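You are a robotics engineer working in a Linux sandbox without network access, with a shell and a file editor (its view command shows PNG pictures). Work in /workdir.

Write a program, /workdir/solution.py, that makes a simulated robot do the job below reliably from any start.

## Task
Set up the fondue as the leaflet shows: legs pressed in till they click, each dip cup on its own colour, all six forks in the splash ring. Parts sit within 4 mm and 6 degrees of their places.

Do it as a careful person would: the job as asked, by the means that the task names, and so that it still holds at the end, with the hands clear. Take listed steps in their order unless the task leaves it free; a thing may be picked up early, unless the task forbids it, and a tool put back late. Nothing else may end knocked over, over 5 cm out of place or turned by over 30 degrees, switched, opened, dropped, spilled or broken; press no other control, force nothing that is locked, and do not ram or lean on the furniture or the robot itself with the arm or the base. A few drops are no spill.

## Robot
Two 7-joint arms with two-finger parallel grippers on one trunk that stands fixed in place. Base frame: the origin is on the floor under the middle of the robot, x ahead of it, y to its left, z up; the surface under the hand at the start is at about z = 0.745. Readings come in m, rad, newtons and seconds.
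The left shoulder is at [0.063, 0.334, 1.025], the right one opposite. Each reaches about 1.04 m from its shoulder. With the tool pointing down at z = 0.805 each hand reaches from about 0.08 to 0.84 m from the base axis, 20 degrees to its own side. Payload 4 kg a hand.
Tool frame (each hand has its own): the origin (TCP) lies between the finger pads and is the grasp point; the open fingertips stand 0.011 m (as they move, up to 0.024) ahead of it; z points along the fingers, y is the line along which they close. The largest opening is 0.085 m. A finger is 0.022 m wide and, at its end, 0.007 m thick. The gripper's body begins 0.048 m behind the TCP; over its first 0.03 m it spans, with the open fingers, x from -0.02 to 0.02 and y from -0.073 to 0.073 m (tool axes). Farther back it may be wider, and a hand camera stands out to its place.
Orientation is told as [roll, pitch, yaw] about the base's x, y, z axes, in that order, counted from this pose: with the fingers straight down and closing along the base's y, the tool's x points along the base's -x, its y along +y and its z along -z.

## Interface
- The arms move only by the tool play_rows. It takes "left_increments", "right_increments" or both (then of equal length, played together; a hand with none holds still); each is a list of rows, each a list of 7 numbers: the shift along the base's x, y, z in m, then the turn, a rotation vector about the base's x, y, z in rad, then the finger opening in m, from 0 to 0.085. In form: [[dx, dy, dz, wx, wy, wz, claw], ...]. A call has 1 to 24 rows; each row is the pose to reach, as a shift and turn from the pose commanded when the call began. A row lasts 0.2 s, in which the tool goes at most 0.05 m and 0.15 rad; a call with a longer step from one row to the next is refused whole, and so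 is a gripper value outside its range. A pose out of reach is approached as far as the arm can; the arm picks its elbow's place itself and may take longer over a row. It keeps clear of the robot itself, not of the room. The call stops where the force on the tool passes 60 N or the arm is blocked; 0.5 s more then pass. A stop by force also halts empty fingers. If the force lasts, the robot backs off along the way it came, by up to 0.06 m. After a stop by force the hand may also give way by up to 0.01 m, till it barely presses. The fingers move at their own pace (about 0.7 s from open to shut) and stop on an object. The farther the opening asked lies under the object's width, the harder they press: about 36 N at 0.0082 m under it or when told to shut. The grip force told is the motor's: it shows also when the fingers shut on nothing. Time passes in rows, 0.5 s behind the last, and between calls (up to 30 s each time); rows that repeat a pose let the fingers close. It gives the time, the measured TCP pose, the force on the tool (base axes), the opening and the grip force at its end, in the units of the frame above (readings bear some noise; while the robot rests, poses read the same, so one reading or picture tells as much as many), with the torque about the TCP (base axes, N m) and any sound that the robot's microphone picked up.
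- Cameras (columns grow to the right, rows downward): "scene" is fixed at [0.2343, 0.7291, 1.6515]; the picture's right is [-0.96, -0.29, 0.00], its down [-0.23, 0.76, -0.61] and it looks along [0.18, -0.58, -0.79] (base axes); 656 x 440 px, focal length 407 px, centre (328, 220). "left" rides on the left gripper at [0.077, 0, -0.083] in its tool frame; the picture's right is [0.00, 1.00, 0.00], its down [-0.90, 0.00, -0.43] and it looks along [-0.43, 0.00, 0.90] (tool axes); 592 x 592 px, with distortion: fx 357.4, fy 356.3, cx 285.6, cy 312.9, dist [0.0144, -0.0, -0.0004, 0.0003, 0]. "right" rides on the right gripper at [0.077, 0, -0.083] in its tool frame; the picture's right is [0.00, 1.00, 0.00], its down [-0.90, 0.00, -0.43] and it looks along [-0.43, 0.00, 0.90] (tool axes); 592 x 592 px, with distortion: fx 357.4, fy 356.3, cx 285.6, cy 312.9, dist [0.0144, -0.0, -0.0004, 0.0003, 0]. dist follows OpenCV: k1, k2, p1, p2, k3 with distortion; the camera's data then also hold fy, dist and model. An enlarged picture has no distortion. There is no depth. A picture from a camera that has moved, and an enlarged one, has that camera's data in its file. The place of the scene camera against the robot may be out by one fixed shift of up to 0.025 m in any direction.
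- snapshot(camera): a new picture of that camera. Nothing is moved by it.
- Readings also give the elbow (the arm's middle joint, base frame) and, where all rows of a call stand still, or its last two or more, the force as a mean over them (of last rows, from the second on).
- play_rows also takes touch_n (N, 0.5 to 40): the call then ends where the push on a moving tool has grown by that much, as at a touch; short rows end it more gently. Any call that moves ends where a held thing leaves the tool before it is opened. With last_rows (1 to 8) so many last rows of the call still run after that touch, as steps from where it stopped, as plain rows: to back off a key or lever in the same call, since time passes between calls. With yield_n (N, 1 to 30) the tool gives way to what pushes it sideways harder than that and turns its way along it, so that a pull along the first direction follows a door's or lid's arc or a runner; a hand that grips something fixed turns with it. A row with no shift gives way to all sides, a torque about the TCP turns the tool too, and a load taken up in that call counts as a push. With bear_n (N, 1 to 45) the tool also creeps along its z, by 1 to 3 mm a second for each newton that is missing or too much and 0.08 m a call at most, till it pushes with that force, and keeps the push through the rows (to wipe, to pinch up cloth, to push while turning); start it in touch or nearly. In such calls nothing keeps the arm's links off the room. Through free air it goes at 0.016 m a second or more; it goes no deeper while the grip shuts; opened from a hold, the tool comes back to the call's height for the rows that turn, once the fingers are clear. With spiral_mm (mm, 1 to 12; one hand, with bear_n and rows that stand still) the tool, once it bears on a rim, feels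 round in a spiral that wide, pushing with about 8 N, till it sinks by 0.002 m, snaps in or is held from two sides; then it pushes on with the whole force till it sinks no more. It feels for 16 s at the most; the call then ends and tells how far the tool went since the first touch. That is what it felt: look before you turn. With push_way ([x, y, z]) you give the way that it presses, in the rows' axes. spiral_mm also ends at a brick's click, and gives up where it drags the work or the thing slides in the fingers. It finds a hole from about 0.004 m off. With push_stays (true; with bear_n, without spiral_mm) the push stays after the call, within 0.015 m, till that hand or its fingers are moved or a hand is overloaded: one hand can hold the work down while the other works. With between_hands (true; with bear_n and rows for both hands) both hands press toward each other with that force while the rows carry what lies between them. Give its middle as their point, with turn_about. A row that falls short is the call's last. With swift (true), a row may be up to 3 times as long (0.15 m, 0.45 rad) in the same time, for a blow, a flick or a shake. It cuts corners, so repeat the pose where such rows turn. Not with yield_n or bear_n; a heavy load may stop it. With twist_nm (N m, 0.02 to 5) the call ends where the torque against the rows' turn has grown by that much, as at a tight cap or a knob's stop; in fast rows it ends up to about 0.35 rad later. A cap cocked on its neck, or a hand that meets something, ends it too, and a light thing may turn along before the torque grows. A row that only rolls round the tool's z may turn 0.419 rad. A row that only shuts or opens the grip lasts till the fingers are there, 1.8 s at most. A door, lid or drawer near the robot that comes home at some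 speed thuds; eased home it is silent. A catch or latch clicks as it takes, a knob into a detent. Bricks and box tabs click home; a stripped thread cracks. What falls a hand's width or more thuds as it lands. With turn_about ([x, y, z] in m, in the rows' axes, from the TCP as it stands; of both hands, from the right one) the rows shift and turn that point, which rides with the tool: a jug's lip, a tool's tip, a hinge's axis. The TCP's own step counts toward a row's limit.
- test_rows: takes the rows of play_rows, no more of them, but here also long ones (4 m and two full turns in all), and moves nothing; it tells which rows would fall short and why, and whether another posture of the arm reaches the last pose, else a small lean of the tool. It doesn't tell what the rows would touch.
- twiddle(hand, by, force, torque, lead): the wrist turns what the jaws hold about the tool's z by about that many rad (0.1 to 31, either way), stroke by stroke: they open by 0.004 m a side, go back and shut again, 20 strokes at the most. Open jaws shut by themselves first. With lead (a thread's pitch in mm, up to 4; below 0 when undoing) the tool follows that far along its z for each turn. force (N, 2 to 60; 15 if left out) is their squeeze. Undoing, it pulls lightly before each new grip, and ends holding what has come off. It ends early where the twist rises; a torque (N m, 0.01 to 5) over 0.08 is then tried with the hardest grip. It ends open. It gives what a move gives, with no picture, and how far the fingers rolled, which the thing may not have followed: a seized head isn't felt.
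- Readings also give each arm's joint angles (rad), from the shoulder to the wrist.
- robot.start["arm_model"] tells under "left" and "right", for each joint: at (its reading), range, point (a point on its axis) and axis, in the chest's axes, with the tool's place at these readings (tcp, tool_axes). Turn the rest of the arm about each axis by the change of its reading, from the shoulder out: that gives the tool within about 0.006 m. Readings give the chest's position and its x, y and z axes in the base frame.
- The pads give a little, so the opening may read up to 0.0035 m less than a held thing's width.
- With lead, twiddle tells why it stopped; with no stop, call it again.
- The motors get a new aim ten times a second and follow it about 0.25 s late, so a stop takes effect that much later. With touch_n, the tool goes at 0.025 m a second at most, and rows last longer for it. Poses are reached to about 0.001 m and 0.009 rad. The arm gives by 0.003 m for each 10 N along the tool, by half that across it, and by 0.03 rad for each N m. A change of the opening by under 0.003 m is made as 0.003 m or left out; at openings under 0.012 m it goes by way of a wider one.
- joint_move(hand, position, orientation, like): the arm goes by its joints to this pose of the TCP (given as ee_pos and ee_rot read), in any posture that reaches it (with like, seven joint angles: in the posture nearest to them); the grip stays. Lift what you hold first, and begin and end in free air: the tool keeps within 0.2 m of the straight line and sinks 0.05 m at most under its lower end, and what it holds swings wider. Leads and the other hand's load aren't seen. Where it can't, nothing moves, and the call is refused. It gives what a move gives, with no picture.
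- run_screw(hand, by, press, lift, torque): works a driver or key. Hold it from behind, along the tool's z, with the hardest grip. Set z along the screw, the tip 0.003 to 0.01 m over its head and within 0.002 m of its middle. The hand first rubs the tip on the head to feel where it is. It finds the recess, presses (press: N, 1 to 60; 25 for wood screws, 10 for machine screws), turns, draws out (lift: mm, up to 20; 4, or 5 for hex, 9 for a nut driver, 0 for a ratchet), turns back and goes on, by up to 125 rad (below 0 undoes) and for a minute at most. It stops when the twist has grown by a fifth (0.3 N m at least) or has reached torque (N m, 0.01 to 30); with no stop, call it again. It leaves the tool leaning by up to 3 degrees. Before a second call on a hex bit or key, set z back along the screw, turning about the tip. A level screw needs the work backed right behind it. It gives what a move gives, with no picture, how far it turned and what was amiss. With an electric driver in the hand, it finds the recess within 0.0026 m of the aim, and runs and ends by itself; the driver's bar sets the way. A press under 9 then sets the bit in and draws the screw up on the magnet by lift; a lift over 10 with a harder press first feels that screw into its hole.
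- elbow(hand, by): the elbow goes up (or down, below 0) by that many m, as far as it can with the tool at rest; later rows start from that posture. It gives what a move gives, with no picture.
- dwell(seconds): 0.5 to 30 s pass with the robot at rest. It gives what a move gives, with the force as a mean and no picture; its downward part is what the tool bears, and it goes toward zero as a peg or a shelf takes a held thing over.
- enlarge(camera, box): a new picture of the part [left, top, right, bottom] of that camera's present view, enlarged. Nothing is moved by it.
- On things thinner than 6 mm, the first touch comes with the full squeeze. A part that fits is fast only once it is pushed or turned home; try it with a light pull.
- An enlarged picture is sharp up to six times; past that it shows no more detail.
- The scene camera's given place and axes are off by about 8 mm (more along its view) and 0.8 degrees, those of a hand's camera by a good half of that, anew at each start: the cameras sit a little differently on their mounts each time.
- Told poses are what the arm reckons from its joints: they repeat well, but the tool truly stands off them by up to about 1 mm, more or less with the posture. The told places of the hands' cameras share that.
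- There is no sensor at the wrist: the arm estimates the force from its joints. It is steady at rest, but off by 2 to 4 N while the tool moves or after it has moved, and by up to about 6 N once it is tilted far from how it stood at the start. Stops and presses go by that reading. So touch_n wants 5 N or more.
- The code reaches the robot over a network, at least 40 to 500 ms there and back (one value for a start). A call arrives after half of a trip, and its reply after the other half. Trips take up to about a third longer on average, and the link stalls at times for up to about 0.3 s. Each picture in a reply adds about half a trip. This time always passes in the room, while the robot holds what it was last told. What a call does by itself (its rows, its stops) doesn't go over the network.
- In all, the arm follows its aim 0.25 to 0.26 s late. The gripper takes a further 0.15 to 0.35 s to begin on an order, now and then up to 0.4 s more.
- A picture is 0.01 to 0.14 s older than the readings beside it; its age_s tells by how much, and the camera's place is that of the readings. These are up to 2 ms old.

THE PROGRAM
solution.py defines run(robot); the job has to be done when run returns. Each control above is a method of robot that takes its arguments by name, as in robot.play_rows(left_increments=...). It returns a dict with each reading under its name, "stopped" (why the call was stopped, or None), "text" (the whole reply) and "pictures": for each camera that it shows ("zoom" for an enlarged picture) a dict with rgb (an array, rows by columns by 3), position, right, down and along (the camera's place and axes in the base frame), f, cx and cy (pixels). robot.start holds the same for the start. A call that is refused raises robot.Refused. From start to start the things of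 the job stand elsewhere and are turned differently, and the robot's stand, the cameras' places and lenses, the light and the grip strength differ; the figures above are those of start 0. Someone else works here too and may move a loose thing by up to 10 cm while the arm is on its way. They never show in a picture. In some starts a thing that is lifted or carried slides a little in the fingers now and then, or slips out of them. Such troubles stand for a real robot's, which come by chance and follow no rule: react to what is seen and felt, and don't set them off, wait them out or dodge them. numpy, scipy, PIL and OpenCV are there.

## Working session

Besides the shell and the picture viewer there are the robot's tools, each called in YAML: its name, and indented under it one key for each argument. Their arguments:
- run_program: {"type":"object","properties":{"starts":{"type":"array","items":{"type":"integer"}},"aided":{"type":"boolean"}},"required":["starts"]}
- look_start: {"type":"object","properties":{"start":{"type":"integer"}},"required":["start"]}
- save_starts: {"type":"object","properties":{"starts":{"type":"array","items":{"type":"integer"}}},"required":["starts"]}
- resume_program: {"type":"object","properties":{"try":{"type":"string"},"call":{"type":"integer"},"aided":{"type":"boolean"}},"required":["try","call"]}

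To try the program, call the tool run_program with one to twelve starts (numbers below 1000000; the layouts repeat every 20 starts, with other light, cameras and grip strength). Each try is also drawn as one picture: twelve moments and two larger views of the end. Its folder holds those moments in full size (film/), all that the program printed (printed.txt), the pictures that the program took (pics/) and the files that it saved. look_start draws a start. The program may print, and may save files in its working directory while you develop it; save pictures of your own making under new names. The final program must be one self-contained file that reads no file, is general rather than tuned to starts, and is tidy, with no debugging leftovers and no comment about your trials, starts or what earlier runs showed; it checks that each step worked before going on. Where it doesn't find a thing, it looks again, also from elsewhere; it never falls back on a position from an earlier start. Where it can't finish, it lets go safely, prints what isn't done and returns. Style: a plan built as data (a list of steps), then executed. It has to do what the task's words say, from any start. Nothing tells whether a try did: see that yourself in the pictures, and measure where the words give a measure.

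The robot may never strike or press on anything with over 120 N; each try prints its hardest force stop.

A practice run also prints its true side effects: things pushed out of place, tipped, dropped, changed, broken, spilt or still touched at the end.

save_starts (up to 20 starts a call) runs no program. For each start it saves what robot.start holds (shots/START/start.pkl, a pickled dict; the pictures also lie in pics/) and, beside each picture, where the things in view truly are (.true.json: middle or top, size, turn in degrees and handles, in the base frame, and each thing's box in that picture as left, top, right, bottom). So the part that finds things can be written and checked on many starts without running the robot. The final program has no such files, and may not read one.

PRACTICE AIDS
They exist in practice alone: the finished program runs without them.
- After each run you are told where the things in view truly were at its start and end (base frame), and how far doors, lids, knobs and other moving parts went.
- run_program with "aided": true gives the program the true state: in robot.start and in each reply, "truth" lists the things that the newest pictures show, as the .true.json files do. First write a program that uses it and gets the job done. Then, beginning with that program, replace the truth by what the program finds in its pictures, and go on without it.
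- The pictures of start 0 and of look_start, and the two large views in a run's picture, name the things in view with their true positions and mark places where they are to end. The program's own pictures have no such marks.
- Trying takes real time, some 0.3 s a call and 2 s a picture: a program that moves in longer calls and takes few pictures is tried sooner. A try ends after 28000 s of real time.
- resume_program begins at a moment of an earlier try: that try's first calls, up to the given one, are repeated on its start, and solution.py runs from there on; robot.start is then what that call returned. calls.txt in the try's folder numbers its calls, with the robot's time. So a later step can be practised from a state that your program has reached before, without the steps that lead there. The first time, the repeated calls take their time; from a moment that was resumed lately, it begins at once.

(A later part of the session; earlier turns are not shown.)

```bash
cd /workdir; cat dev/p3_see.py dev/p4_arm.py
```

```text
# ---------------------------------------------------------------- seeing

FULL = 10000
FAINT_MARKS = 0.1


def told_camera(picture):
    left, _, right = np.linalg.svd(np.array([picture["right"], picture["down"], picture["along"]]).T)
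    return frame(picture["position"], left @ right)


class View:
    """A picture from a hand's camera, with the pose of that hand."""

    def __init__(self, picture, tool, mount, opening):
        self.picture, self.tool, self.camera = picture, tool, tool @ mount
        self.focal = np.array([picture["f"], picture.get("fy", picture["f"])])
        self.centre = np.array([picture["cx"], picture["cy"]])
        image = picture["rgb"].astype(np.float32)
        self.size = image.shape[1::-1]
        if "dist" in picture:
            lens = np.array([[self.focal[0], 0, self.centre[0]], [0, self.focal[1], self.centre[1]], [0, 0, 1]])
            maps = cv2.initUndistortRectifyMap(lens, np.asarray(picture["dist"]), None, lens, self.size, cv2.CV_32FC1)
            image = cv2.remap(image, *maps, cv2.INTER_CUBIC, borderMode=cv2.BORDER_REPLICATE)
        self.image = cv2.GaussianBlur(image, (0, 0), 0.7)
        self.faint = 2.0 + 0.035 * float(np.percentile(self.image, 70))
        self.clear = np.ones(image.shape[:2], np.uint8)
        self.hide([carry(tool, block) for block in finger_blocks(opening)])

    def project(self, points, pose=np.eye(4)):
        seen = carry(inverse(self.camera) @ pose, points)
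        return self.centre + self.focal * seen[..., :2] / np.maximum(seen[..., 2:], 0.01)

    def pixel_size(self, point):
        return max(carry(inverse(self.camera), point)[2], 0.05) / self.focal[0]

    def hide(self, blocks):
        """Leave out what lies behind these convex blocks."""
        self.slopes = {}
        for block in blocks:
            hull = cv2.convexHull(np.clip(self.project(block), -9999, 9999).astype(np.int32))
            cv2.fillConvexPoly(self.clear, hull, 0)
            cv2.polylines(self.clear, [hull], True, 0, 7)

    def without(self, blocks):
        view = copy(self)
        view.clear = self.clear.copy()
        view.hide(blocks)
        return view

    @staticmethod
    def sample(image, pixels):
        return cv2.remap(image, pixels.astype(np.float32), None, cv2.INTER_LINEAR)

    def shows(self, pixels):
        return self.sample(self.clear, pixels.reshape(1, -1, 2)).reshape(pixels.shape[:-1]) > 0

    def colours(self, points):
        """The colours at those of the points that are in sight."""
        pixels = self.project(points).reshape(-1, 2)
        return self.sample(self.image, pixels[None])[0][self.shows(pixels)]

    def slope(self, blur):
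        """The edges' direction as a doubled angle, near FULL in length where they are plain, and the mask."""
        if blur not in self.slopes:
            smooth = cv2.GaussianBlur(self.image, (0, 0), blur)
            scale = 2.5 * np.hypot(blur, 1) / 8
            dx, dy = (cv2.Sobel(smooth, cv2.CV_32F, *order, scale=scale) for order in ((1, 0), (0, 1)))
            xx, yy, xy = (dx * dx).mean(2), (dy * dy).mean(2), (dx * dy).mean(2)
            weight = self.clear / (xx + yy + (2 * self.faint) ** 2)
            self.slopes[blur] = (FULL * np.dstack([(yy - xx) * weight, -2 * xy * weight, self.clear])).astype(np.int16)
        return self.slopes[blur]

    def match(self, shape, poses, slack, density=0.5):
        """How well the shape's edges lie on edges of the picture, and how much of it shows, at each pose."""
        poses = (inverse(self.camera) @ poses).astype(np.float32)
        depth = np.clip(np.median(poses[:, 2, 3]), 0.08, 0.6)
        slope = self.slope(2 ** (np.clip(round(1.5 * np.log2(slack * self.focal[0] / depth)), -1, 6) / 1.5))
        score, share = np.zeros((2, len(poses)))
        for first in range(0, len(poses), 2000):
            chunk = slice(first, first + 2000)
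            axes, origins = poses[chunk, :3, :3].transpose(0, 2, 1), poses[chunk, None, :3, 3]
            points, ways = shape.outline(-(origins @ poses[chunk, :3, :3])[:, 0], density)
            points, ways = points.astype(np.float32) @ axes + origins, ways.astype(np.float32) @ axes
            rays = points[..., :2] / np.maximum(points[..., 2:], 0.01)
            du, dv = np.moveaxis(ways[..., :2] - rays * ways[..., 2:], -1, 0)
            found = self.sample(slope, self.centre + self.focal * rays)
            agree = (found[..., 0] * (du * du - dv * dv) + found[..., 1] * 2 * du * dv) / (du * du + dv * dv + 1e-9)
            score[chunk], share[chunk] = agree.mean(1), (found[..., 2] * (du != 0)).mean(1)
        return score / FULL, share / FULL

    def edges(self, shape, pose, reach):
        """Look for an edge across each point of the shape's outline, within reach (m) of it.

        Gives the points in sight, the edges' pixels and normals, and which of them are plain.
        """
        points, ways = (part[0] for part in shape.outline(carry(inverse(pose), self.camera[:3, 3])))
        pixels = self.project(points, pose)
        along = unit(self.project(points + 1e-4 * ways, pose) - pixels)
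        across = along[:, ::-1] * (1, -1)
        span = np.ceil(2 * max(1.0, reach / self.pixel_size(carry(pose, points.mean(0))))) / 2
        steps = np.arange(-span - 1, span + 1.1, 0.5)
        line = pixels[:, None] + across[:, None] * steps[:, None]
        profile = np.mean([self.sample(self.image, line + side * along[:, None]) for side in (-1.2, 0, 1.2)], 0)
        change = np.sqrt(np.mean((profile[:, 2:] - profile[:, :-2]) ** 2, 2))
        before, middle, after = change[:, :-2], change[:, 1:-1], change[:, 2:]
        peaks = middle * (middle >= before) * (middle >= after) / (1 + (steps[2:-2] / span) ** 2)
        rows, best = np.arange(len(points)), peaks.argmax(1)
        before, middle, after = before[rows, best], middle[rows, best], after[rows, best]
        offset = steps[best + 2] + 0.25 * (before - after) / np.minimum(before - 2 * middle + after, -1e-6)
        plain = (peaks[rows, best] > 0) & (middle > 0.3 * self.faint)
        shown = self.shows(line[:, [0, -1]]).all(1) & ways.any(1)
        return points[shown], (pixels + across * offset[:, None])[shown], across[shown], plain[shown]


def matches(views, shape, poses, slack, density=0.5):
    """The mean agreement over all that the views show of the shape, at each pose."""
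    score, share = np.sum([view.match(shape, poses, slack, density) for view in views], 0)
    return score / np.maximum(share, 0.6)


def adjust(views, shape, pose_at, spread, reaches):
    """Find the numbers x that lay the shape, at pose_at(x), on the edges in the views.

    spread tells how far from zero each number is expected to lie. Gives x and the share of
    the outline in sight that lies on an edge.
    """
    x, spread = np.zeros(len(spread)), np.asarray(spread, float)
    for reach in reaches:
        pose = pose_at(x)
        sights = [(view, *view.edges(shape, pose, reach)) for view in views]
        if sum(plain.sum() for *_, plain in sights) < 12:
            return x, 0.0
        fine = np.concatenate([np.full(plain.sum(), max(0.35, 0.25 * reach / view.pixel_size(pose[:3, 3])))
                               for view, *_, plain in sights])

        def misses(x):
            pose = pose_at(x)
            return np.concatenate([((view.project(points, pose) - found) * across).sum(1)[plain]
                                   for view, points, found, across, plain in sights]) / fine

        start, miss = x, misses(x)
        slopes = np.array([(misses(x + 1e-5 * step) - miss) * 1e5 for step in np.eye(len(x))]).T * spread
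        for _ in range(6):
            weighted = slopes.T * 0.25 / (1 + (miss + slopes @ ((x - start) / spread)) ** 2)
            x = start - spread * np.linalg.solve(weighted @ slopes + np.eye(len(x)), weighted @ miss + start / spread)
    return x, float((np.abs(misses(x)) < 2).sum() / max(sum(len(plain) for *_, plain in sights), 30))


def fit(views, shape, pose, spread, pivot=None, reaches=(1.2 * MM, 0.7 * MM, 0.4 * MM, 0.4 * MM)):
    """Refine a pose by shifts and turns in the pivot frame. Gives it with its support."""
    pivot = frame(pose[:3, 3]) if pivot is None else pivot
    change, support = adjust(views, shape, lambda x: nudge(pose, x, pivot), spread, reaches)
    return nudge(pose, change, pivot), support


def better_fit(views, shape, expected, found, *limits):
    """The fit that starts from the expected pose, unless the one from the found pose is plainly better."""
    first, second = (fit(views, shape, start, *limits) for start in (expected, found))
    return second if second[1] > first[1] + 0.05 else first


def variants(pose, pivot, spans, steps):
    """The pose nudged by every point of a grid: plus and minus spans, in steps."""
    ticks = [step * np.arange(-round(span / step), round(span / step) + 1) for span, step in zip(spans, steps)]
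    changes = np.stack(np.meshgrid(*ticks, indexing="ij"), -1).reshape(-1, 6)
    moves = np.tile(np.eye(4), (len(changes), 1, 1))
    moves[:, :3, :3], moves[:, :3, 3] = turn(changes[:, 3:]), changes[:, :3]
    return pivot @ moves @ (inverse(pivot) @ pose)


def best_near(views, shape, pose, spans, steps, pivot=None):
    poses = variants(pose, frame(pose[:3, 3]) if pivot is None else pivot, spans, steps)
    scores = matches(views, shape, poses, 0.6 * steps[0])
    return poses[scores.argmax()], scores.max()


def slide_to(views, shape, pose, span, step):
    return best_near(views, shape, pose, (span, span, 0, 0, 0, 0), (step, step, 1, 1, 1, 1))


def turn_to(views, kind, pose, span, slack):
    """The pose turned so that its marks fit best; unchanged if no turn is plainly better."""
    marks = kind.shape.marks
    turned, score = best_near(views, marks, pose, (0, 0, 0, 0, 0, span), (slack, 1, 1, 1, 1, slack / kind.radius))
    return turned if score > max(FAINT_MARKS, matches(views, marks, pose[None], 0.6 * slack)[0] + 0.03) else pose


def likely_places(views, shape, box, level, count):
    """The upright poses in the box (x0, x1, y0, y1) where a round shape matches best."""
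    step = 3 * MM
    x, y = np.meshgrid(np.arange(box[0], box[1], step), np.arange(box[2], box[3], step), indexing="ij")
    poses = np.tile(upright(0, 0, level), (x.size, 1, 1))
    poses[:, 0, 3], poses[:, 1, 3] = x.ravel(), y.ravel()
    score, share = np.zeros((2, x.size))
    middle = shape.outline(UP)[0].mean((0, 1))
    for view in views:
        places = poses[:, :3, 3] + middle
        pixels = view.project(places)
        steep = unit(view.camera[:3, 3] - places)[:, 2] > 0.55
        near = steep & (np.abs(pixels - np.divide(view.size, 2)) < np.multiply(view.size, 0.52)).all(1)
        if near.any():
            more, shown = view.match(shape, poses[near], 0.5 * step, 0.3)
            score[near] += more
            share[near] += shown
    score = (score / (share + 0.3)).reshape(x.shape)
    peaks = np.flatnonzero((score == maximum_filter(score, 9)) & (score > 0.1))
    return poses[peaks[np.argsort(-score.ravel()[peaks])[:count]]]


# ---------------------------------------------------------------- the arms

UPPER_ARM, FOREARM, WRIST = 0.4208, 0.3143, 0.3095
EASY_JOINTS = np.array([(-2.0, 2.0), (-0.7, 1.8), (-1, 1), (0.3, 2.48), (-1.9, 1.9), (0.15, 1.98), (-2.8, 2.9)])
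HALF_TURN = np.diag([-1.0, -1.0, 1.0])


def spin_and_bend(spin, bend):
    cs, ss, cb, sb = np.cos(spin), np.sin(spin), np.cos(bend), np.sin(bend)
    return np.array([[cs * cb, -ss, cs * sb], [ss * cb, cs, ss * sb], [-sb, 0, cb]])


class Arm:
    """One arm with its gripper and camera. side is 1 for the left one and -1 for the right."""

    def __init__(self, robot, readings, name, side):
        self.robot, self.readings, self.name, self.side = robot, readings, name, side
        self.shoulder = np.array([0.06, 0.33 * side, 1.025])
        self.aim, self.opening, self.mount = self.pose, WIDEST, CAMERA
        seen_from = told_camera(robot.start["pictures"][name]) @ inverse(CAMERA)
        self.camera_offset = seen_from[:3, 3] - self.pose[:3, 3]

    @property
    def pose(self):
        axes = Rotation.from_euler("xyz", self.readings[self.name + "_ee_rot"]).as_matrix()
        return frame(self.readings[self.name + "_ee_pos"], axes @ FINGERS_DOWN)

    @property
    def width(self):
        return self.readings[self.name + "_gripper_width"]

    @property
    def stopped(self):
        return bool(self.readings["stopped"])

    @property
    def heard_click(self):
        return "snap" in self.readings["text"]

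    def posture(self, pose):
        """The joint angles that reach the pose with the elbow straight up, clear of the wall."""
        x, y, z = pose[:3, 3] - WRIST * pose[:3, 2] - self.shoulder
        heading = np.arctan2(y, x)
        bend = (x * x + y * y + z * z - UPPER_ARM ** 2 - FOREARM ** 2) / (2 * UPPER_ARM * FOREARM)
        elbow = np.arccos(np.clip(bend, -1, 1))
        lift = np.arctan2(np.hypot(x, y), z) - np.arctan2(FOREARM * np.sin(elbow), UPPER_ARM + FOREARM * np.cos(elbow))
        wrist = spin_and_bend(heading, lift + elbow).T @ pose[:3, :3] @ HALF_TURN
        return np.array([-self.side * heading, lift, 0, elbow, self.side * np.arctan2(wrist[1, 2], wrist[0, 2]),
                         np.arccos(np.clip(wrist[2, 2], -1, 1)), self.side * np.arctan2(wrist[2, 1], -wrist[2, 0])])

    def tool_at(self, joints):
        upper = spin_and_bend(-self.side * joints[0], joints[1])
        fore = upper @ spin_and_bend(0, joints[3])
        axes = fore @ spin_and_bend(self.side * joints[4], joints[5]) @ spin_and_bend(self.side * joints[6] + np.pi, 0)
        return frame(self.shoulder + UPPER_ARM * upper[:, 2] + FOREARM * fore[:, 2] + WRIST * axes[:, 2], axes)

    def ease(self, pose):
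        """How far (rad) the joints stay from their limits at the pose; below 0 if it is out of reach."""
        joints = self.posture(pose)
        return min((joints - EASY_JOINTS[:, 0]).min(), (EASY_JOINTS[:, 1] - joints).min())

    def within_reach(self, pose):
        """The pose, moved level toward or away from the shoulder till the arm reaches it."""
        outward = unit((pose[:3, 3] - self.shoulder) * (1, 1, 0))
        for shift in sorted(np.arange(-0.3, 0.15, 0.01), key=abs):
            if self.ease(frame(shift * outward) @ pose) >= 0:
                return frame(shift * outward) @ pose
        return None

    def facing(self, x, y, z, twist=0.4, back=0.0):
        """A pose with the fingers down, turned by twist from the one whose camera looks along the arm."""
        heading = np.arctan2(y - self.shoulder[1], x - self.shoulder[0])
        return self.within_reach(frame((x, y, z), hand_axes(heading + self.side * twist)) @ frame((back, 0, 0)))

    def swing_path(self, start, goal):
        first, last = self.posture(start), self.posture(goal)
        return [self.tool_at(joints) for joints in np.linspace(first, last, 3 + int(np.abs(last - first).max() / 0.05))]

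    def swing(self, goal):
        """Go to the goal by the joints."""
        angles = Rotation.from_matrix(goal[:3, :3] @ FINGERS_DOWN).as_euler("xyz")
        try:
            self.readings.update(self.robot.joint_move(
                hand=self.name, position=goal[:3, 3].tolist(), orientation=angles.tolist(),
                like=self.posture(goal).tolist()))
        except self.robot.Refused:
            return self.move(goal)
        return self.arrived(goal)

    def move(self, goal, step=0.04, **feel):
        """Go straight to the goal in rows of that length. Tells whether it got there."""
        shift, rotation = difference(goal, self.aim)
        count = int(np.ceil(max(np.linalg.norm(shift) / step, np.linalg.norm(rotation) / 0.1, 1)))
        for done in range(0, count, 24):
            rows = [[*(shift * row / count), *(rotation * row / count), self.opening]
                    for row in range(1, min(count - done, 24) + 1)]
            self.readings.update(self.robot.play_rows(**{self.name + "_increments": np.array(rows).tolist()}, **feel))
            if self.stopped:
                break
        return self.arrived(goal)

    def arrived(self, goal):
        there = not self.stopped and np.linalg.norm(self.pose[:3, 3] - goal[:3, 3]) < 4 * MM
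        self.aim = goal if there else self.pose
        return there

    def feel_in(self):
        """From a touch on the rim, feel round for the way in."""
        self.readings.update(self.robot.play_rows(**{self.name + "_increments": [[0, 0, 0, 0, 0, 0, self.opening]] * 4},
                                                  bear_n=10, spiral_mm=4, push_way=[0, 0, -1]))
        self.aim = self.pose

    def grip(self, opening):
        self.opening = min(opening, WIDEST)
        self.move(self.aim)

    def release(self, opening):
        """Open the fingers; the arm then stays where it is, however hard it pressed."""
        self.grip(opening)
        self.aim = self.pose

    def view_of(self, picture):
        tool = frame(-self.camera_offset) @ told_camera(picture) @ inverse(CAMERA)
        return View(picture, tool, self.mount, self.width)

    def look(self):
        return self.view_of(self.robot.snapshot(camera=self.name)["pictures"][self.name])

    def look_closely(self, view, points):
        """An enlarged view of the points, given the plain view from where the hand stands."""
        pixels = np.clip(view.project(points), 0, view.size)
        side = int(np.clip(np.ptp(pixels, axis=0).max() + 24, 100, min(view.size)))
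        corner = np.clip((pixels.min(0) + pixels.max(0) - side) / 2, 0, np.subtract(view.size, side)).astype(int)
        box = [*corner.tolist(), *(corner + side).tolist()]
        return self.view_of(self.robot.enlarge(camera=self.name, box=box)["pictures"]["zoom"])
```

```bash
cd /workdir; cat dev/p5_find.py dev/p5b_stray.py
```

```text
# ---------------------------------------------------------------- finding things

SURE = 0.35
AHEAD = (0.15, 0.85, -0.45, 0.55)
ON_TABLE = (3 * MM, 3 * MM, 1e-5, 1e-5, 1e-5, 0.03)
ANY_WAY = (4 * MM, 4 * MM, 6 * MM, 0.012, 0.012, 0.02)
TINTS = {"white": (-0.15, 0.27), "blue": (-0.45, 0.65), "yellow": (0.05, -0.55), "green": (-0.52, -0.14)}
WIDE_REACHES = (3 * MM, 2 * MM, 1.5 * MM, 1 * MM, 0.7 * MM, 0.5 * MM)


@dataclass(eq=False)
class Thing:
    kind: Kind
    pose: np.ndarray
    colour: str = ""
    sureness: float = 1.0

    @property
    def sort(self):
        return self.kind, self.colour

    @property
    def middle(self):
        return (self.pose @ self.kind.middle)[:3, 3]

    @property
    def fallen(self):
        return tilt_of(self.pose) > 10 * DEG

    def blocks(self):
        return [carry(self.pose, block) for block in self.kind.blocks()]

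    def blocks_before(self, points, eye):
        """Those of its blocks that stand between the eye and some of the points."""
        x, y, z = carry(inverse(self.pose), np.linspace(points, eye, 100)).transpose(2, 0, 1) / MM
        return [block for block, (cx, cy, radius, bottom, top) in zip(self.blocks(), self.kind.bulk)
                if ((np.hypot(x - cx, y - cy) < radius - 1.5) & (bottom + 1.5 < z) & (z < top - 1.5)).any()]

    def cylinders(self):
        """x, y, radius and top of upright cylinders that enclose it."""
        ends = [(carry(self.pose, MM * np.array([(x, y, bottom), (x, y, top)])), radius * MM)
                for x, y, radius, bottom, top in self.kind.bulk]
        return [(*axis[:, :2].mean(0), radius + np.linalg.norm(np.ptp(axis[:, :2], axis=0)) / 2,
                 axis[:, 2].max() + radius * np.sin(tilt_of(self.pose))) for axis, radius in ends]


def apparent_board(view, guess):
    """Where the board seems to stand in a view whose camera may sit some millimetres off."""
    pose, _ = best_near([view], BOARD.shape, guess, (15 * MM, 15 * MM, 12 * MM, 0, 0, 0.03),
                        (3 * MM, 3 * MM, 4 * MM, 1, 1, 0.015))
    return fit([view], BOARD.shape, pose, ANY_WAY, reaches=WIDE_REACHES)


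def find_board(view):
    """The board's pose, from any two of its cup hollows; None if the view does not show it."""
    places = [pose[:2, 3] for pose in likely_places([view], HOLLOW, AHEAD, TABLE, 16)]
    guesses = []
    for (first, second), (seat, other) in product(permutations(places, 2), permutations(MM * np.array(CUP_SEATS), 2)):
        if abs(np.linalg.norm(second - first) / np.linalg.norm(other - seat) - 1) < 0.07:
            yaw = np.arctan2(*(second - first)[::-1]) - np.arctan2(*(other - seat)[::-1])
            guesses.append(upright(*(first + second) / 2, TABLE, yaw) @ upright(*-(seat + other) / 2, 0))
    if not guesses:
        return None
    best = guesses[matches([view], BOARD.shape, np.array(guesses), 3 * MM).argmax()]
    pose, support = apparent_board(view, best)
    ways_round = np.array([pose, pose @ upright(0, 0, 0, np.pi)])
    pose = ways_round[matches([view], BOARD.shape, ways_round, 0.7 * MM, 1.0).argmax()]
    return upright(*pose[:2, 3], TABLE, yaw_of(pose)) if support > 0.5 else None


def calibrate(views, board):
    """The camera's true place on the hand and the board's pose, from views of the board."""
    outline = BOARD.shape.outline(UP, 0.3)[0][0]
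    sights = []
    for view in views:
        pose, support = apparent_board(view, board)
        pixels = view.project(outline, pose)
        shown = view.shows(pixels)
        if support > 0.5 and shown.mean() > 0.3:
            sights.append((view, outline[shown], pixels[shown]))
    if len(sights) < 3:
        raise Failed("the board showed in too few views to calibrate the camera")
    spread = np.array([5 * MM, 5 * MM, 8 * MM, 0.01, 0.01, 0.01, 0.05, 0.05, 0.2])

    def solved(x):
        return CAMERA @ frame(x[:3], turn(x[3:6])), board @ upright(*x[6:8], 0, x[8])

    def misses(x):
        mount, pose = solved(x)
        return np.concatenate([x / spread] + [
            (view.project(points, view.camera @ inverse(view.tool @ mount) @ pose) - pixels).ravel() / 2
            for view, points, pixels in sights])

    return solved(least_squares(misses, np.zeros(9), x_scale=spread, loss="soft_l1").x)


def find_leaflet(views, board):
    beyond = upright(board[0, 3] + 0.33, board[1, 3] + 0.02, TABLE)
    pose, _ = best_near(views, LEAFLET, beyond, (0.12, 0.15, 0, 0, 0, 0.1), (6 * MM, 10 * MM, 1, 1, 1, 0.025))
    return fit(views, LEAFLET, pose, ON_TABLE, reaches=(5 * MM, *WIDE_REACHES[:3]))[0]


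def wood_round(place):
    return np.array([(*(place[:2] + spot), TABLE) for far in (0.05, 0.08, 0.11) for spot in around(24, far)])


def tint(views, pose, radius, height):
    """The colour on a circle (mm) against the wood round about: redness, blueness and lightness."""
    circle = carry(pose, MM * np.array([(x, y, height) for x, y in around(24, radius)]))
    samples = [(view.colours(circle), view.colours(wood_round(pose[:3, 3]))) for view in views]
    ratios = [np.log((np.median(own, 0) + 4) / (np.median(beside, 0) + 4))
              for own, beside in samples if len(own) > 12 and len(beside) > 24]
    red, green, blue = np.median(ratios, 0) if ratios else (0, 0, 0)
    return np.array([red - green, blue - green, green])


def colour_of(shade):
    return min(TINTS, key=lambda name: np.linalg.norm(shade[:2] - TINTS[name]))


def agreement(views, shape, pose, slack=0.5 * MM):
    """How well the edges in sight agree with the shape, and how many times over it is in sight."""
    score, share = np.sum([view.match(shape, pose[None], slack, 1.0) for view in views], 0)[:, 0]
    return score / max(share, 0.05), share


def sureness_of(views, kind, pose, support):
    """From 0 to 1: how plainly the views show the part at this pose."""
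    quality, share = agreement(views, kind.shape, pose)
    return (support + quality * min(1, share / 0.6)) / 2


def turned_so(views, kind, pose):
    """Whether the views show the part turned about its axis as the pose says."""
    return not kind.folds or matches(views, kind.shape.marks, pose[None], MM, 1.0)[0] > FAINT_MARKS


def locate(views, kind, pose, span, twist=0.0):
    """Find a standing part within span (m) and twist (rad) of a pose. Gives its pose and how sure that is."""
    step = max(span / 6, 0.5 * MM)
    pose, _ = slide_to(views, kind.shape.round if twist > 0.2 else kind.shape, pose, span, step)
    if kind.folds and twist:
        pose = turn_to(views, kind, pose, min(twist, np.pi / kind.folds), MM)
    pose, support = fit(views, kind.shape, pose, ON_TABLE[:5] + (0.03 if kind.folds else 1e-5,))
    return pose, sureness_of(views, kind, pose, support)


def recognise(views, wanted, box, known):
    """The wanted parts (how many of each sort) that stand in the box, apart from the known things."""
    guesses = []
    for kind, count in Counter(kind for kind, _ in wanted.elements()).items():
        for pose in likely_places(views, kind.shape.round, box, TABLE + kind.level * MM, count + 8):
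            seeing = [view for view in views if view.match(kind.shape, pose[None], MM)[1][0] > 0.3]
            if seeing:
                pose, sureness = locate(seeing, kind, pose, 3 * MM, np.pi)
                sureness *= 1 if len(seeing) > 1 else 0.65
                shade = tint(seeing, pose, *kind.skin)
                if sureness > SURE and turned_so(seeing, kind, pose) and (shade[2] < -0.6 or not kind.dark):
                    guesses.append(Thing(kind, pose, colour_of(shade) if kind is CUP else "", sureness))
    found = []
    for thing in sorted(guesses, key=lambda thing: -thing.sureness):
        apart = all(gap(thing.pose, other.pose) > thing.kind.core + other.kind.core - 4 * MM for other in found + known)
        if apart and sum(other.sort == thing.sort for other in found) < wanted[thing.sort]:
            found.append(thing)
    return found


# ---------------------------------------------------------------- finding a part that has fallen

# The search for its pose narrows in rounds: slack (mm), poses kept, tries round each.
SEARCH_ROUNDS = ((3, 320, 80), (2.5, 80, 80), (2, 24, 150), (1.5, 12, 250), (1, 8, 400), (0.7, 4, 500))


def painted(view, sort, wood):
    """A mask of the pixels that have the colour of this sort of part, given points on the bare wood."""
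    kind, colour = sort
    bare = view.colours(wood)
    if not len(bare):
        return np.zeros_like(view.clear)
    red, green, blue = np.moveaxis(np.log((view.image.clip(0) + 4) / (np.median(bare, 0) + 4)), 2, 0)
    tints = {**TINTS, "wood": (0, 0)}
    nearest = np.argmin([np.hypot(red - green - a, blue - green - b) for a, b in tints.values()], 0)
    named = {name: nearest == index for index, name in enumerate(tints)}
    black = (named["wood"] | named["white"]) & (green < -0.75)
    return view.clear * (black if kind.dark else named[colour or "white"] & ~black)


def coloured_places(views, sort, box, count):
    """The points over the box (x0, x1, y0, y1) where the views agree on a lump of the part's colour and size."""
    step, size = 4 * MM, min(sort[0].core, 0.02)
    grid = np.moveaxis(np.mgrid[box[0]:box[1]:step, box[2]:box[3]:step, TABLE - step:TABLE + 0.125:step], 0, -1)
    seen, hits = np.zeros((2, *grid.shape[:3]), np.float32)
    for view in views:
        mask = painted(view, sort, grid[::5, ::5, 1])
        for level in range(2, grid.shape[2]):
            pixels = view.project(grid[:, :, level])
            seen[:, :, level] += view.sample(view.clear, pixels)
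            hits[:, :, level] += view.sample(mask, pixels)
    solid = (hits / (seen + 0.7)) ** 3
    score = gaussian_filter(solid, 0.6 * size / step) - gaussian_filter(solid, 1.5 * size / step)
    peaks = np.flatnonzero(score == maximum_filter(score, 15))
    return list(grid.reshape(-1, 3)[peaks[np.argsort(-score.ravel()[peaks])[:count]]])


def tipped(kind, middle, yaw, tilt):
    """The part's pose with its middle at that point, tilted toward the yaw."""
    return upright(*middle, yaw) @ frame(axes=turn((0, tilt, 0))) @ inverse(kind.middle)


def lowest(kind, poses):
    """The height of the part's lowest point."""
    slant = np.hypot(poses[..., 0, 2], poses[..., 1, 2])
    levels = [z * poses[..., 2, 2] - radius * slant for _, _, z, radius, _ in kind.all_round.circles]
    return poses[..., 2, 3] + MM * np.min(levels, 0)


def evidence(views, masks, kind, poses, slack):
    """How much speaks for each pose: edges where the part has them, and its colour in between."""
    _, _, radius, bottom, top = kind.bulk[0]
    body = MM * np.array([(x, y, z) for z in np.linspace(bottom + 4, top - 4, 5) for x, y in around(4, 0.7 * radius, z)])
    body = body @ poses[:, :3, :3].transpose(0, 2, 1) + poses[:, None, :3, 3]
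    total = np.zeros(len(poses))
    for view, mask in zip(views, masks):
        score, share = view.match(kind.all_round, poses, slack, 0.35)
        pixels = view.project(body)
        coloured = view.sample(mask, pixels) - 0.6 * view.sample(view.clear, pixels)
        total += score - 0.25 * share + 0.4 * coloured.mean(1)
    return total


def however_it_lies(views, sort, place):
    """The part of this sort in the pose that best explains what the views show round a place."""
    kind, colour = sort
    views = [view for view in views if view.shows(view.project(place + 0.03 * np.array([*np.eye(3), *-np.eye(3)]))).any()]
    masks = [painted(view, sort, wood_round(place)) for view in views]
    middle, lever = kind.middle, max(kind.core, np.ptp(kind.bulk[0][3:]) / 2 * MM)
    end_over_end = middle @ frame(axes=turn((np.pi, 0, 0))) @ inverse(middle)
    random = np.random.default_rng(0)
    poses = np.array([tipped(kind, place, yaw * DEG, tilt * DEG)
                      for tilt in (0, 30, 60, 83, 90, 120, 150, 180) for yaw in range(0, 360, 9)])
    for number, (slack, keep, count) in enumerate(SEARCH_ROUNDS):
        if number == 3:
            poses = np.vstack([poses[:keep // 2], poses[:keep // 2] @ end_over_end])
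        spread = slack * MM * (1 if number else 2.5) * np.array([1, 1, np.sqrt(lever / kind.core)])
        jolts = np.tile(np.eye(4), (count, 1, 1))
        jolts[1:, :3, :3] = turn(random.normal(0, 0.6 * slack * MM / lever, (count - 1, 3)))
        jolts[1:, :3, 3] = random.normal(0, spread, (count - 1, 3))
        tries = poses[:keep, None] @ middle @ jolts @ inverse(middle)
        tries[..., 2, 3] += np.maximum(0, TABLE - lowest(kind, tries))
        scores = evidence(views, masks, kind, tries.reshape(-1, 4, 4), slack * MM).reshape(keep, count)
        poses = tries[np.arange(keep), scores.argmax(1)][np.argsort(-scores.max(1))]
    pose, support = fit(views, kind.all_round, poses[0], (2 * MM, 2 * MM, 2 * MM, 0.05, 0.05, 1e-5), poses[0] @ middle)
    pose = tipped(kind, (pose @ middle)[:3, 3], np.arctan2(pose[1, 2], pose[0, 2]), tilt_of(pose))
    return Thing(kind, pose, colour, support)
```

```bash
cd /workdir; cat dev/p6_room.py
```

```text
# ---------------------------------------------------------------- the plan

@dataclass(frozen=True)
class Step:
    """Put one part in its seat. Lengths are in mm."""
    name: str
    kind: Kind
    host: str                 # the part that takes it
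    level: float              # height of its foot above the table
    spots: tuple = ((0, 0),)  # where it may go, in the host's frame
    yaw: float = 0.0          # how it is turned against the board
    colour: str = ""
    clicks: bool = False

    @property
    def sort(self):
        return self.kind, self.colour


PLAN = [
    Step("burner cup", BURNER, "board", 8),
    Step("flame regulator", REGULATOR, "burner cup", 35),
    *[Step(f"leg {number}", LEG, "board", 8, tuple(LEG_SEATS), clicks=True) for number in (1, 2, 3)],
    *[Step(f"{colour} dip cup", CUP, "board", 8, tuple(CUP_SEATS), colour=colour) for colour in TINTS],
    Step("pot ring", POT_RING, "board", 76.7),
    Step("pot", POT, "pot ring", 81, yaw=20 * DEG),
    Step("splash ring", SPLASH_RING, "pot", 159.7),
    *[Step(f"fork {number}", FORK, "splash ring", 99, tuple(SLEEVES)) for number in range(1, 7)],
]


# ---------------------------------------------------------------- ways to hold a part

@dataclass
class Grasp:
    pose: np.ndarray  # of the tool in the part's frame
    width: float      # of the part between the pads
    opening: float    # of the fingers before and after
    cost: float = 0.0

    @property
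    def hand(self):
        return hand_points(self.opening)


@dataclass
class Move:
    """A part, who takes it and how, and where it is set down."""
    cost: float = np.inf
    thing: Thing = None
    arm: Arm = None
    grasp: Grasp = None
    goal: np.ndarray = None
    to_seat: bool = False


def hover_height(kind):
    return kind.entry * MM + 0.025


def look_height(kind):
    return kind.top - kind.grip[0] * MM + 0.04


def lift_height(kind):
    return max(kind.top + 0.02, 0.06)


def tool_on(contact, axes, width, depth):
    """The tool's pose with its fingertips that deep past the contact point."""
    return frame(contact - axes[:, 2] * (fingertip(width) - depth), axes)


def usual_grasps(kind):
    """The grasps from above on a standing part, with the pads on its grip."""
    grasps, width = [], kind.width * MM
    bearings = DEG * np.array(kind.bearings if kind.folds else [0])
    for lean, bearing, flip in product(DEG * np.array([0, 10, -10, 20, -20, 30]), bearings, (1, -1) if kind.wall else (1,)):
        contact = MM * np.array([kind.wall * np.cos(bearing), kind.wall * np.sin(bearing), np.mean(kind.grip)])
        depth = (np.ptp(kind.grip) / 2 * MM - 0.011 * abs(np.sin(lean))) / np.cos(lean)
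        tool = tool_on(contact, hand_axes(bearing + flip * np.pi / 2, lean), width, depth)
        handle_out_of_sight = 1 - np.cos(yaw_of(tool)) if kind.folds == 1 else 0
        grasps.append(Grasp(tool, width, width + 0.02, abs(lean) * (8 if kind.wall else 2.5) + handle_out_of_sight))
    return grasps


def rescue_grasps(kind, holds):
    """The grasps across a round part's axis from any direction, for one that has fallen or is hemmed in."""
    grasps = []
    for (rank, (level, width)), lean, depth, slack in product(
            enumerate(MM * np.array(holds)), DEG * np.arange(0, 360, 15), MM * np.array([9, 5, 1, -3.5]), (7 * MM, 3 * MM)):
        bite = depth * abs(np.sin(lean)) + 0.011 * abs(np.cos(lean))
        if bite > 4 * MM:
            tool = tool_on(level * UP, hand_axes(0, lean), width, depth)
            cost = 0.5 * rank + 150 * (9 * MM - depth) + 400 * (7 * MM - slack)
            grasps.append(Grasp(tool, width, max(width, kind.width * MM) + 2 * slack, cost))
    return grasps


# ---------------------------------------------------------------- what stands where

WALL_BESIDE_BOARD = 0.58
TRUNK_FRONT = 0.12
REACH_ACROSS = 0.27  # how far past the board's middle a hand stays clear of the other arm
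AT_SEAT = 0.02
FAR_OFF, FAR_TURNED = 3.5 * MM, 5 * DEG


class Room:
    """The board with what has been put on it, the loose parts and what else is in the way."""

    def __init__(self, board):
        self.board = Thing(BOARD, board)
        self.placed = {"board": self.board}
        self.loose, self.holders, self.seat_colours = [], set(), {}
        x, self.middle = board[:2, 3]
        self.wall = self.middle - WALL_BESIDE_BOARD
        self.table = (x - 0.24, x + 0.46, self.wall, self.middle + 0.64)
        self.leaflet = upright(x + 0.27, self.middle, TABLE)

    @property
    def things(self):
        return [*self.placed.values(), *self.loose]

    def known_blocks(self):
        """Convex blocks round the leaflet and the parts that are accounted for."""
        leaflet = [(x, y, z) for x, z in ((0.006, 0.01), (0.155, 0.27), (0.17, 0.01)) for y in (-0.215, 0.215)]
        parts = [block for thing in self.things if thing is not self.board for block in thing.blocks()]
        return parts + [carry(self.leaflet, leaflet)]

    def move_board(self, pose):
        change = pose @ inverse(self.board.pose)
        for thing in self.placed.values():
            thing.pose = change @ thing.pose

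    def seat(self, step, spot):
        host = self.placed[step.host].pose
        facing = yaw_of(host if any(spot) else self.board.pose)
        return upright(*host[:2, 3], TABLE, facing) @ upright(*MM * np.array([*spot, step.level]), step.yaw)

    def seats(self, step):
        return [self.seat(step, spot) for spot in step.spots if self.seat_colours.get(spot, "") == step.colour]

    def seat_near(self, step, pose):
        return min(self.seats(step), key=lambda seat: gap(seat, pose))

    def free_seats(self, step):
        taken = [other.pose for other in self.placed.values() if other.kind is step.kind]
        return [seat for seat in self.seats(step) if all(gap(seat, pose) > AT_SEAT for pose in taken)]

    def seats_for(self, step, thing):
        """The free seat that the thing is in already, then the farthest, so that the way to the others stays open."""
        return sorted(self.free_seats(step), key=lambda seat: (gap(seat, thing.pose) > AT_SEAT, -gap(seat, thing.pose)))

    def sits_right(self, step, thing):
        """Whether the thing is well within the task's limits of one of the step's seats."""
        kind, seat = thing.kind, self.seat_near(step, thing.pose)
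        off = np.linalg.norm(carry(thing.pose - seat, (0, 0, kind.top / 2)))
        turned = abs(wrap(yaw_of(thing.pose) - yaw_of(seat), 2 * np.pi / kind.folds)) if kind.folds else 0
        return off < FAR_OFF and max(turned, tilt_of(thing.pose)) < FAR_TURNED

    def settle(self, step, thing):
        self.loose.remove(thing)
        self.placed[step.name] = thing

    def missing(self):
        """How many parts of each sort are still needed and not accounted for."""
        needed = Counter(step.sort for step in PLAN if step.name not in self.placed)
        return needed - Counter(thing.sort for thing in self.loose)

    def note_holders(self):
        """Legs and forks that stand in a row tell where their rack and their block are."""
        for thing, other in permutations(self.loose, 2):
            if thing.kind is other.kind and thing.kind.holder and 0.04 < gap(thing.pose, other.pose) < 0.055:
                radius, height = MM * np.array(thing.kind.holder)
                self.holders.add((*thing.pose[:2, 3].round(3), radius, TABLE + height))

    def in_holder(self, thing):
        return any(np.linalg.norm(thing.pose[:2, 3] - holder[:2]) < 4 * MM for holder in self.holders)

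    def obstacles(self, but=None):
        return np.array([*self.holders] + [row for thing in self.things if thing is not but for row in thing.cylinders()])

    def clearances(self, points, obstacles):
        """How far each point stays from the obstacles, the leaflet, the wall and the robot's trunk."""
        beside = np.linalg.norm(points[:, None, :2] - obstacles[:, :2], axis=2) - obstacles[:, 2]
        x, y, z = carry(inverse(self.leaflet), points).T
        leaflet = np.max([z * np.sin(30 * DEG) - x * np.cos(30 * DEG), np.abs(y) - 0.215, z - 0.27], 0)
        return np.min([np.maximum(beside, points[:, None, 2] - obstacles[:, 3]).min(1, initial=1.0), leaflet,
                       points[:, 1] - self.wall, points[:, 0] - TRUNK_FRONT], 0)

    def clearance(self, points, obstacles):
        return self.clearances(points, obstacles).min()

    def within_side(self, arm, points):
        return (arm.side * (self.middle - points[..., 1])).max() < REACH_ACROSS

    def awkwardness(self, arm, tool, rise, hand, obstacles):
        """The cost of coming down from rise above to this pose; infinite if it cannot be done."""
        points = carry(tool, hand)
        if tool[2, 2] > -0.45 or abs(tool[2, 1]) > 0.3 or points[:, 2].min() < TABLE + MM:
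            return np.inf
        ease = min(arm.ease(tool), arm.ease(raised(tool, rise)))
        if ease < 0 or not self.within_side(arm, carry(tool, [(0, 0, 0), (0, 0, -WRIST)])):
            return np.inf
        room = self.clearance(points, obstacles[obstacles[:, 3] > points[:, 2].min() - 0.7 * MM])
        if room < 0.7 * MM:
            return np.inf
        crossing = max(0, -arm.side * tool[1, 3] - 0.1)
        roll = abs(arm.posture(tool)[6] - arm.posture(arm.aim)[6])
        return (8 * max(0, 1 - room / 0.02) ** 2 + 1.5 * max(0, 1 - ease / 0.3) ** 2 + 12 * crossing + 0.25 * roll
                + 15 * abs(tool[2, 1]) + 6 * max(0, tool[2, 2] + 0.7))

    def best_goal(self, arm, kind, grasp, goals, obstacles):
        """The handiest of the goals (each a cost and a pose) for a part that is held so, with its whole cost."""
        best = np.inf, None
        for cost, goal in goals:
            if cost < best[0]:
                cost += self.awkwardness(arm, goal @ grasp.pose, hover_height(kind), grasp.hand, obstacles)
                best = (cost, goal) if cost < best[0] else best
        return best

    def best_move(self, arms, thing, grasps, rolls, goals, obstacles, tried=()):
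        """The cheapest move to one of the goals, unlike the tried ones. Each grasp may be turned by the rolls."""
        picks = []
        for (index, grasp), roll, arm in product(enumerate(grasps), rolls, arms):
            tool = thing.pose @ roll @ grasp.pose
            if tool[2, 2] < 0 and abs(tool[2, 1]) < 0.3:
                cost = grasp.cost + self.awkwardness(arm, tool, lift_height(thing.kind), grasp.hand, obstacles)
                cost += sum(2 * max(0, 1 - np.abs(tool - before).max()) for used, before in tried if used is arm)
                picks.append((cost, index, arm, roll))
        best, ends = Move(), {}
        for cost, index, arm, roll in sorted(picks, key=lambda pick: pick[0]):
            if cost >= best.cost:
                break
            grasp = grasps[index]
            if (index, arm) not in ends:
                ends[index, arm] = self.best_goal(arm, thing.kind, grasp, goals, obstacles)
            more, goal = ends[index, arm]
            if cost + more < best.cost:
                best = Move(cost + more, thing, arm, replace(grasp, pose=roll @ grasp.pose), goal @ inverse(roll))
        return best

    def move_to_seat(self, arms, thing, seats, obstacles, tried=()):
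        """The best move straight into a seat. Of the parts that have fallen, only legs and forks can make it."""
        kind = thing.kind
        goals = [(20 * rank, seat @ turned) for rank, seat in enumerate(seats) for turned in turns(kind.folds or 24)]
        if thing.fallen:
            grasps = rescue_grasps(kind, kind.holds[:1]) if kind.holder else []
        else:
            grasps = usual_grasps(kind)
        move = self.best_move(arms, thing, grasps, turns(1 if kind.folds else 24), goals, obstacles, tried)
        return replace(move, to_seat=True)

    def move_to_open(self, arms, thing, seats, obstacles, tried):
        """The best move to an open spot: to stand the part up there, or else to lay it ready for that."""
        kind = thing.kind
        grasps = rescue_grasps(kind, kind.holds)

        def onward(thing, spot, tried=()):
            if kind.holder:
                return self.move_to_seat(arms, thing, seats, obstacles, tried)
            standing = [(0, upright(*spot, TABLE) @ turned) for turned in turns(12)]
            return self.best_move(arms, thing, grasps, turns(24), standing, obstacles, tried)

        for spot in self.open_spots(thing, obstacles):
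            move = Move() if kind.holder else onward(thing, spot, tried)
            if move.cost == np.inf:
                lying = []
                for yaw in DEG * np.arange(0, 360, 45):
                    pose = tipped(kind, (*spot, 0), yaw, kind.lies_at * DEG)
                    pose = raised(pose, TABLE - lowest(kind, pose))
                    cost = onward(Thing(kind, pose), spot).cost
                    lying += [(cost, pose @ turned) for turned in turns(2)]
                move = self.best_move(arms, thing, grasps, turns(24), lying, obstacles, tried)
            if move.cost < np.inf:
                return move
        return Move()

    def open_spots(self, thing, obstacles):
        """The three best places on the bare table: with room round them, in easy reach and near the thing."""
        near_edge = self.table[0] + 0.04
        x, y = np.mgrid[near_edge + 0.1:0.72:0.02, self.middle - 0.46:self.middle + 0.52:0.02]
        points = np.stack([x.ravel(), y.ravel(), np.full(x.size, TABLE)], 1)
        room = self.clearances(points, obstacles + (0, 0, 0, 1)).reshape(x.shape)
        score = np.minimum(room, 0.12) - 0.05 * np.hypot(x - thing.middle[0], y - thing.middle[1]) - 0.1 * abs(x - 0.48)
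        peaks = np.flatnonzero((score == maximum_filter(score, 7)) & (room > thing.kind.radius + 0.03))
        return points[peaks[np.argsort(-score.ravel()[peaks])[:3]], :2]

    def route(self, arm, goal, points):
        """Two poses, above the hand and above the goal, between which the points pass over everything."""
        obstacles = self.obstacles()

        def room(poses):
            return min(self.clearance(carry(pose, points), obstacles) for pose in poses)

        ends, routes = (arm.aim, goal), []
        for level in TABLE + np.arange(0.10, 0.36, 0.02):
            tops = [arm.within_reach(raised(end, max(0, level - carry(end, points)[:, 2].min()))) for end in ends]
            if all(top is not None for top in tops):
                spare = min(room(arm.swing_path(*tops)) - min(0.03, room(tops) if level > TABLE + 0.3 else 1), *[
                    room(np.linspace(end, top, 8)) - min(0.03, room([end])) + 2 * MM for end, top in zip(ends, tops)])
                if spare >= 0:
                    return tops
                routes.append((spare, tops))
        spare, tops = max(routes, key=lambda route: route[0], default=(-1, None))
        if spare < -0.02:
            raise Failed("there is no free way for the hand")
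        return tops
```

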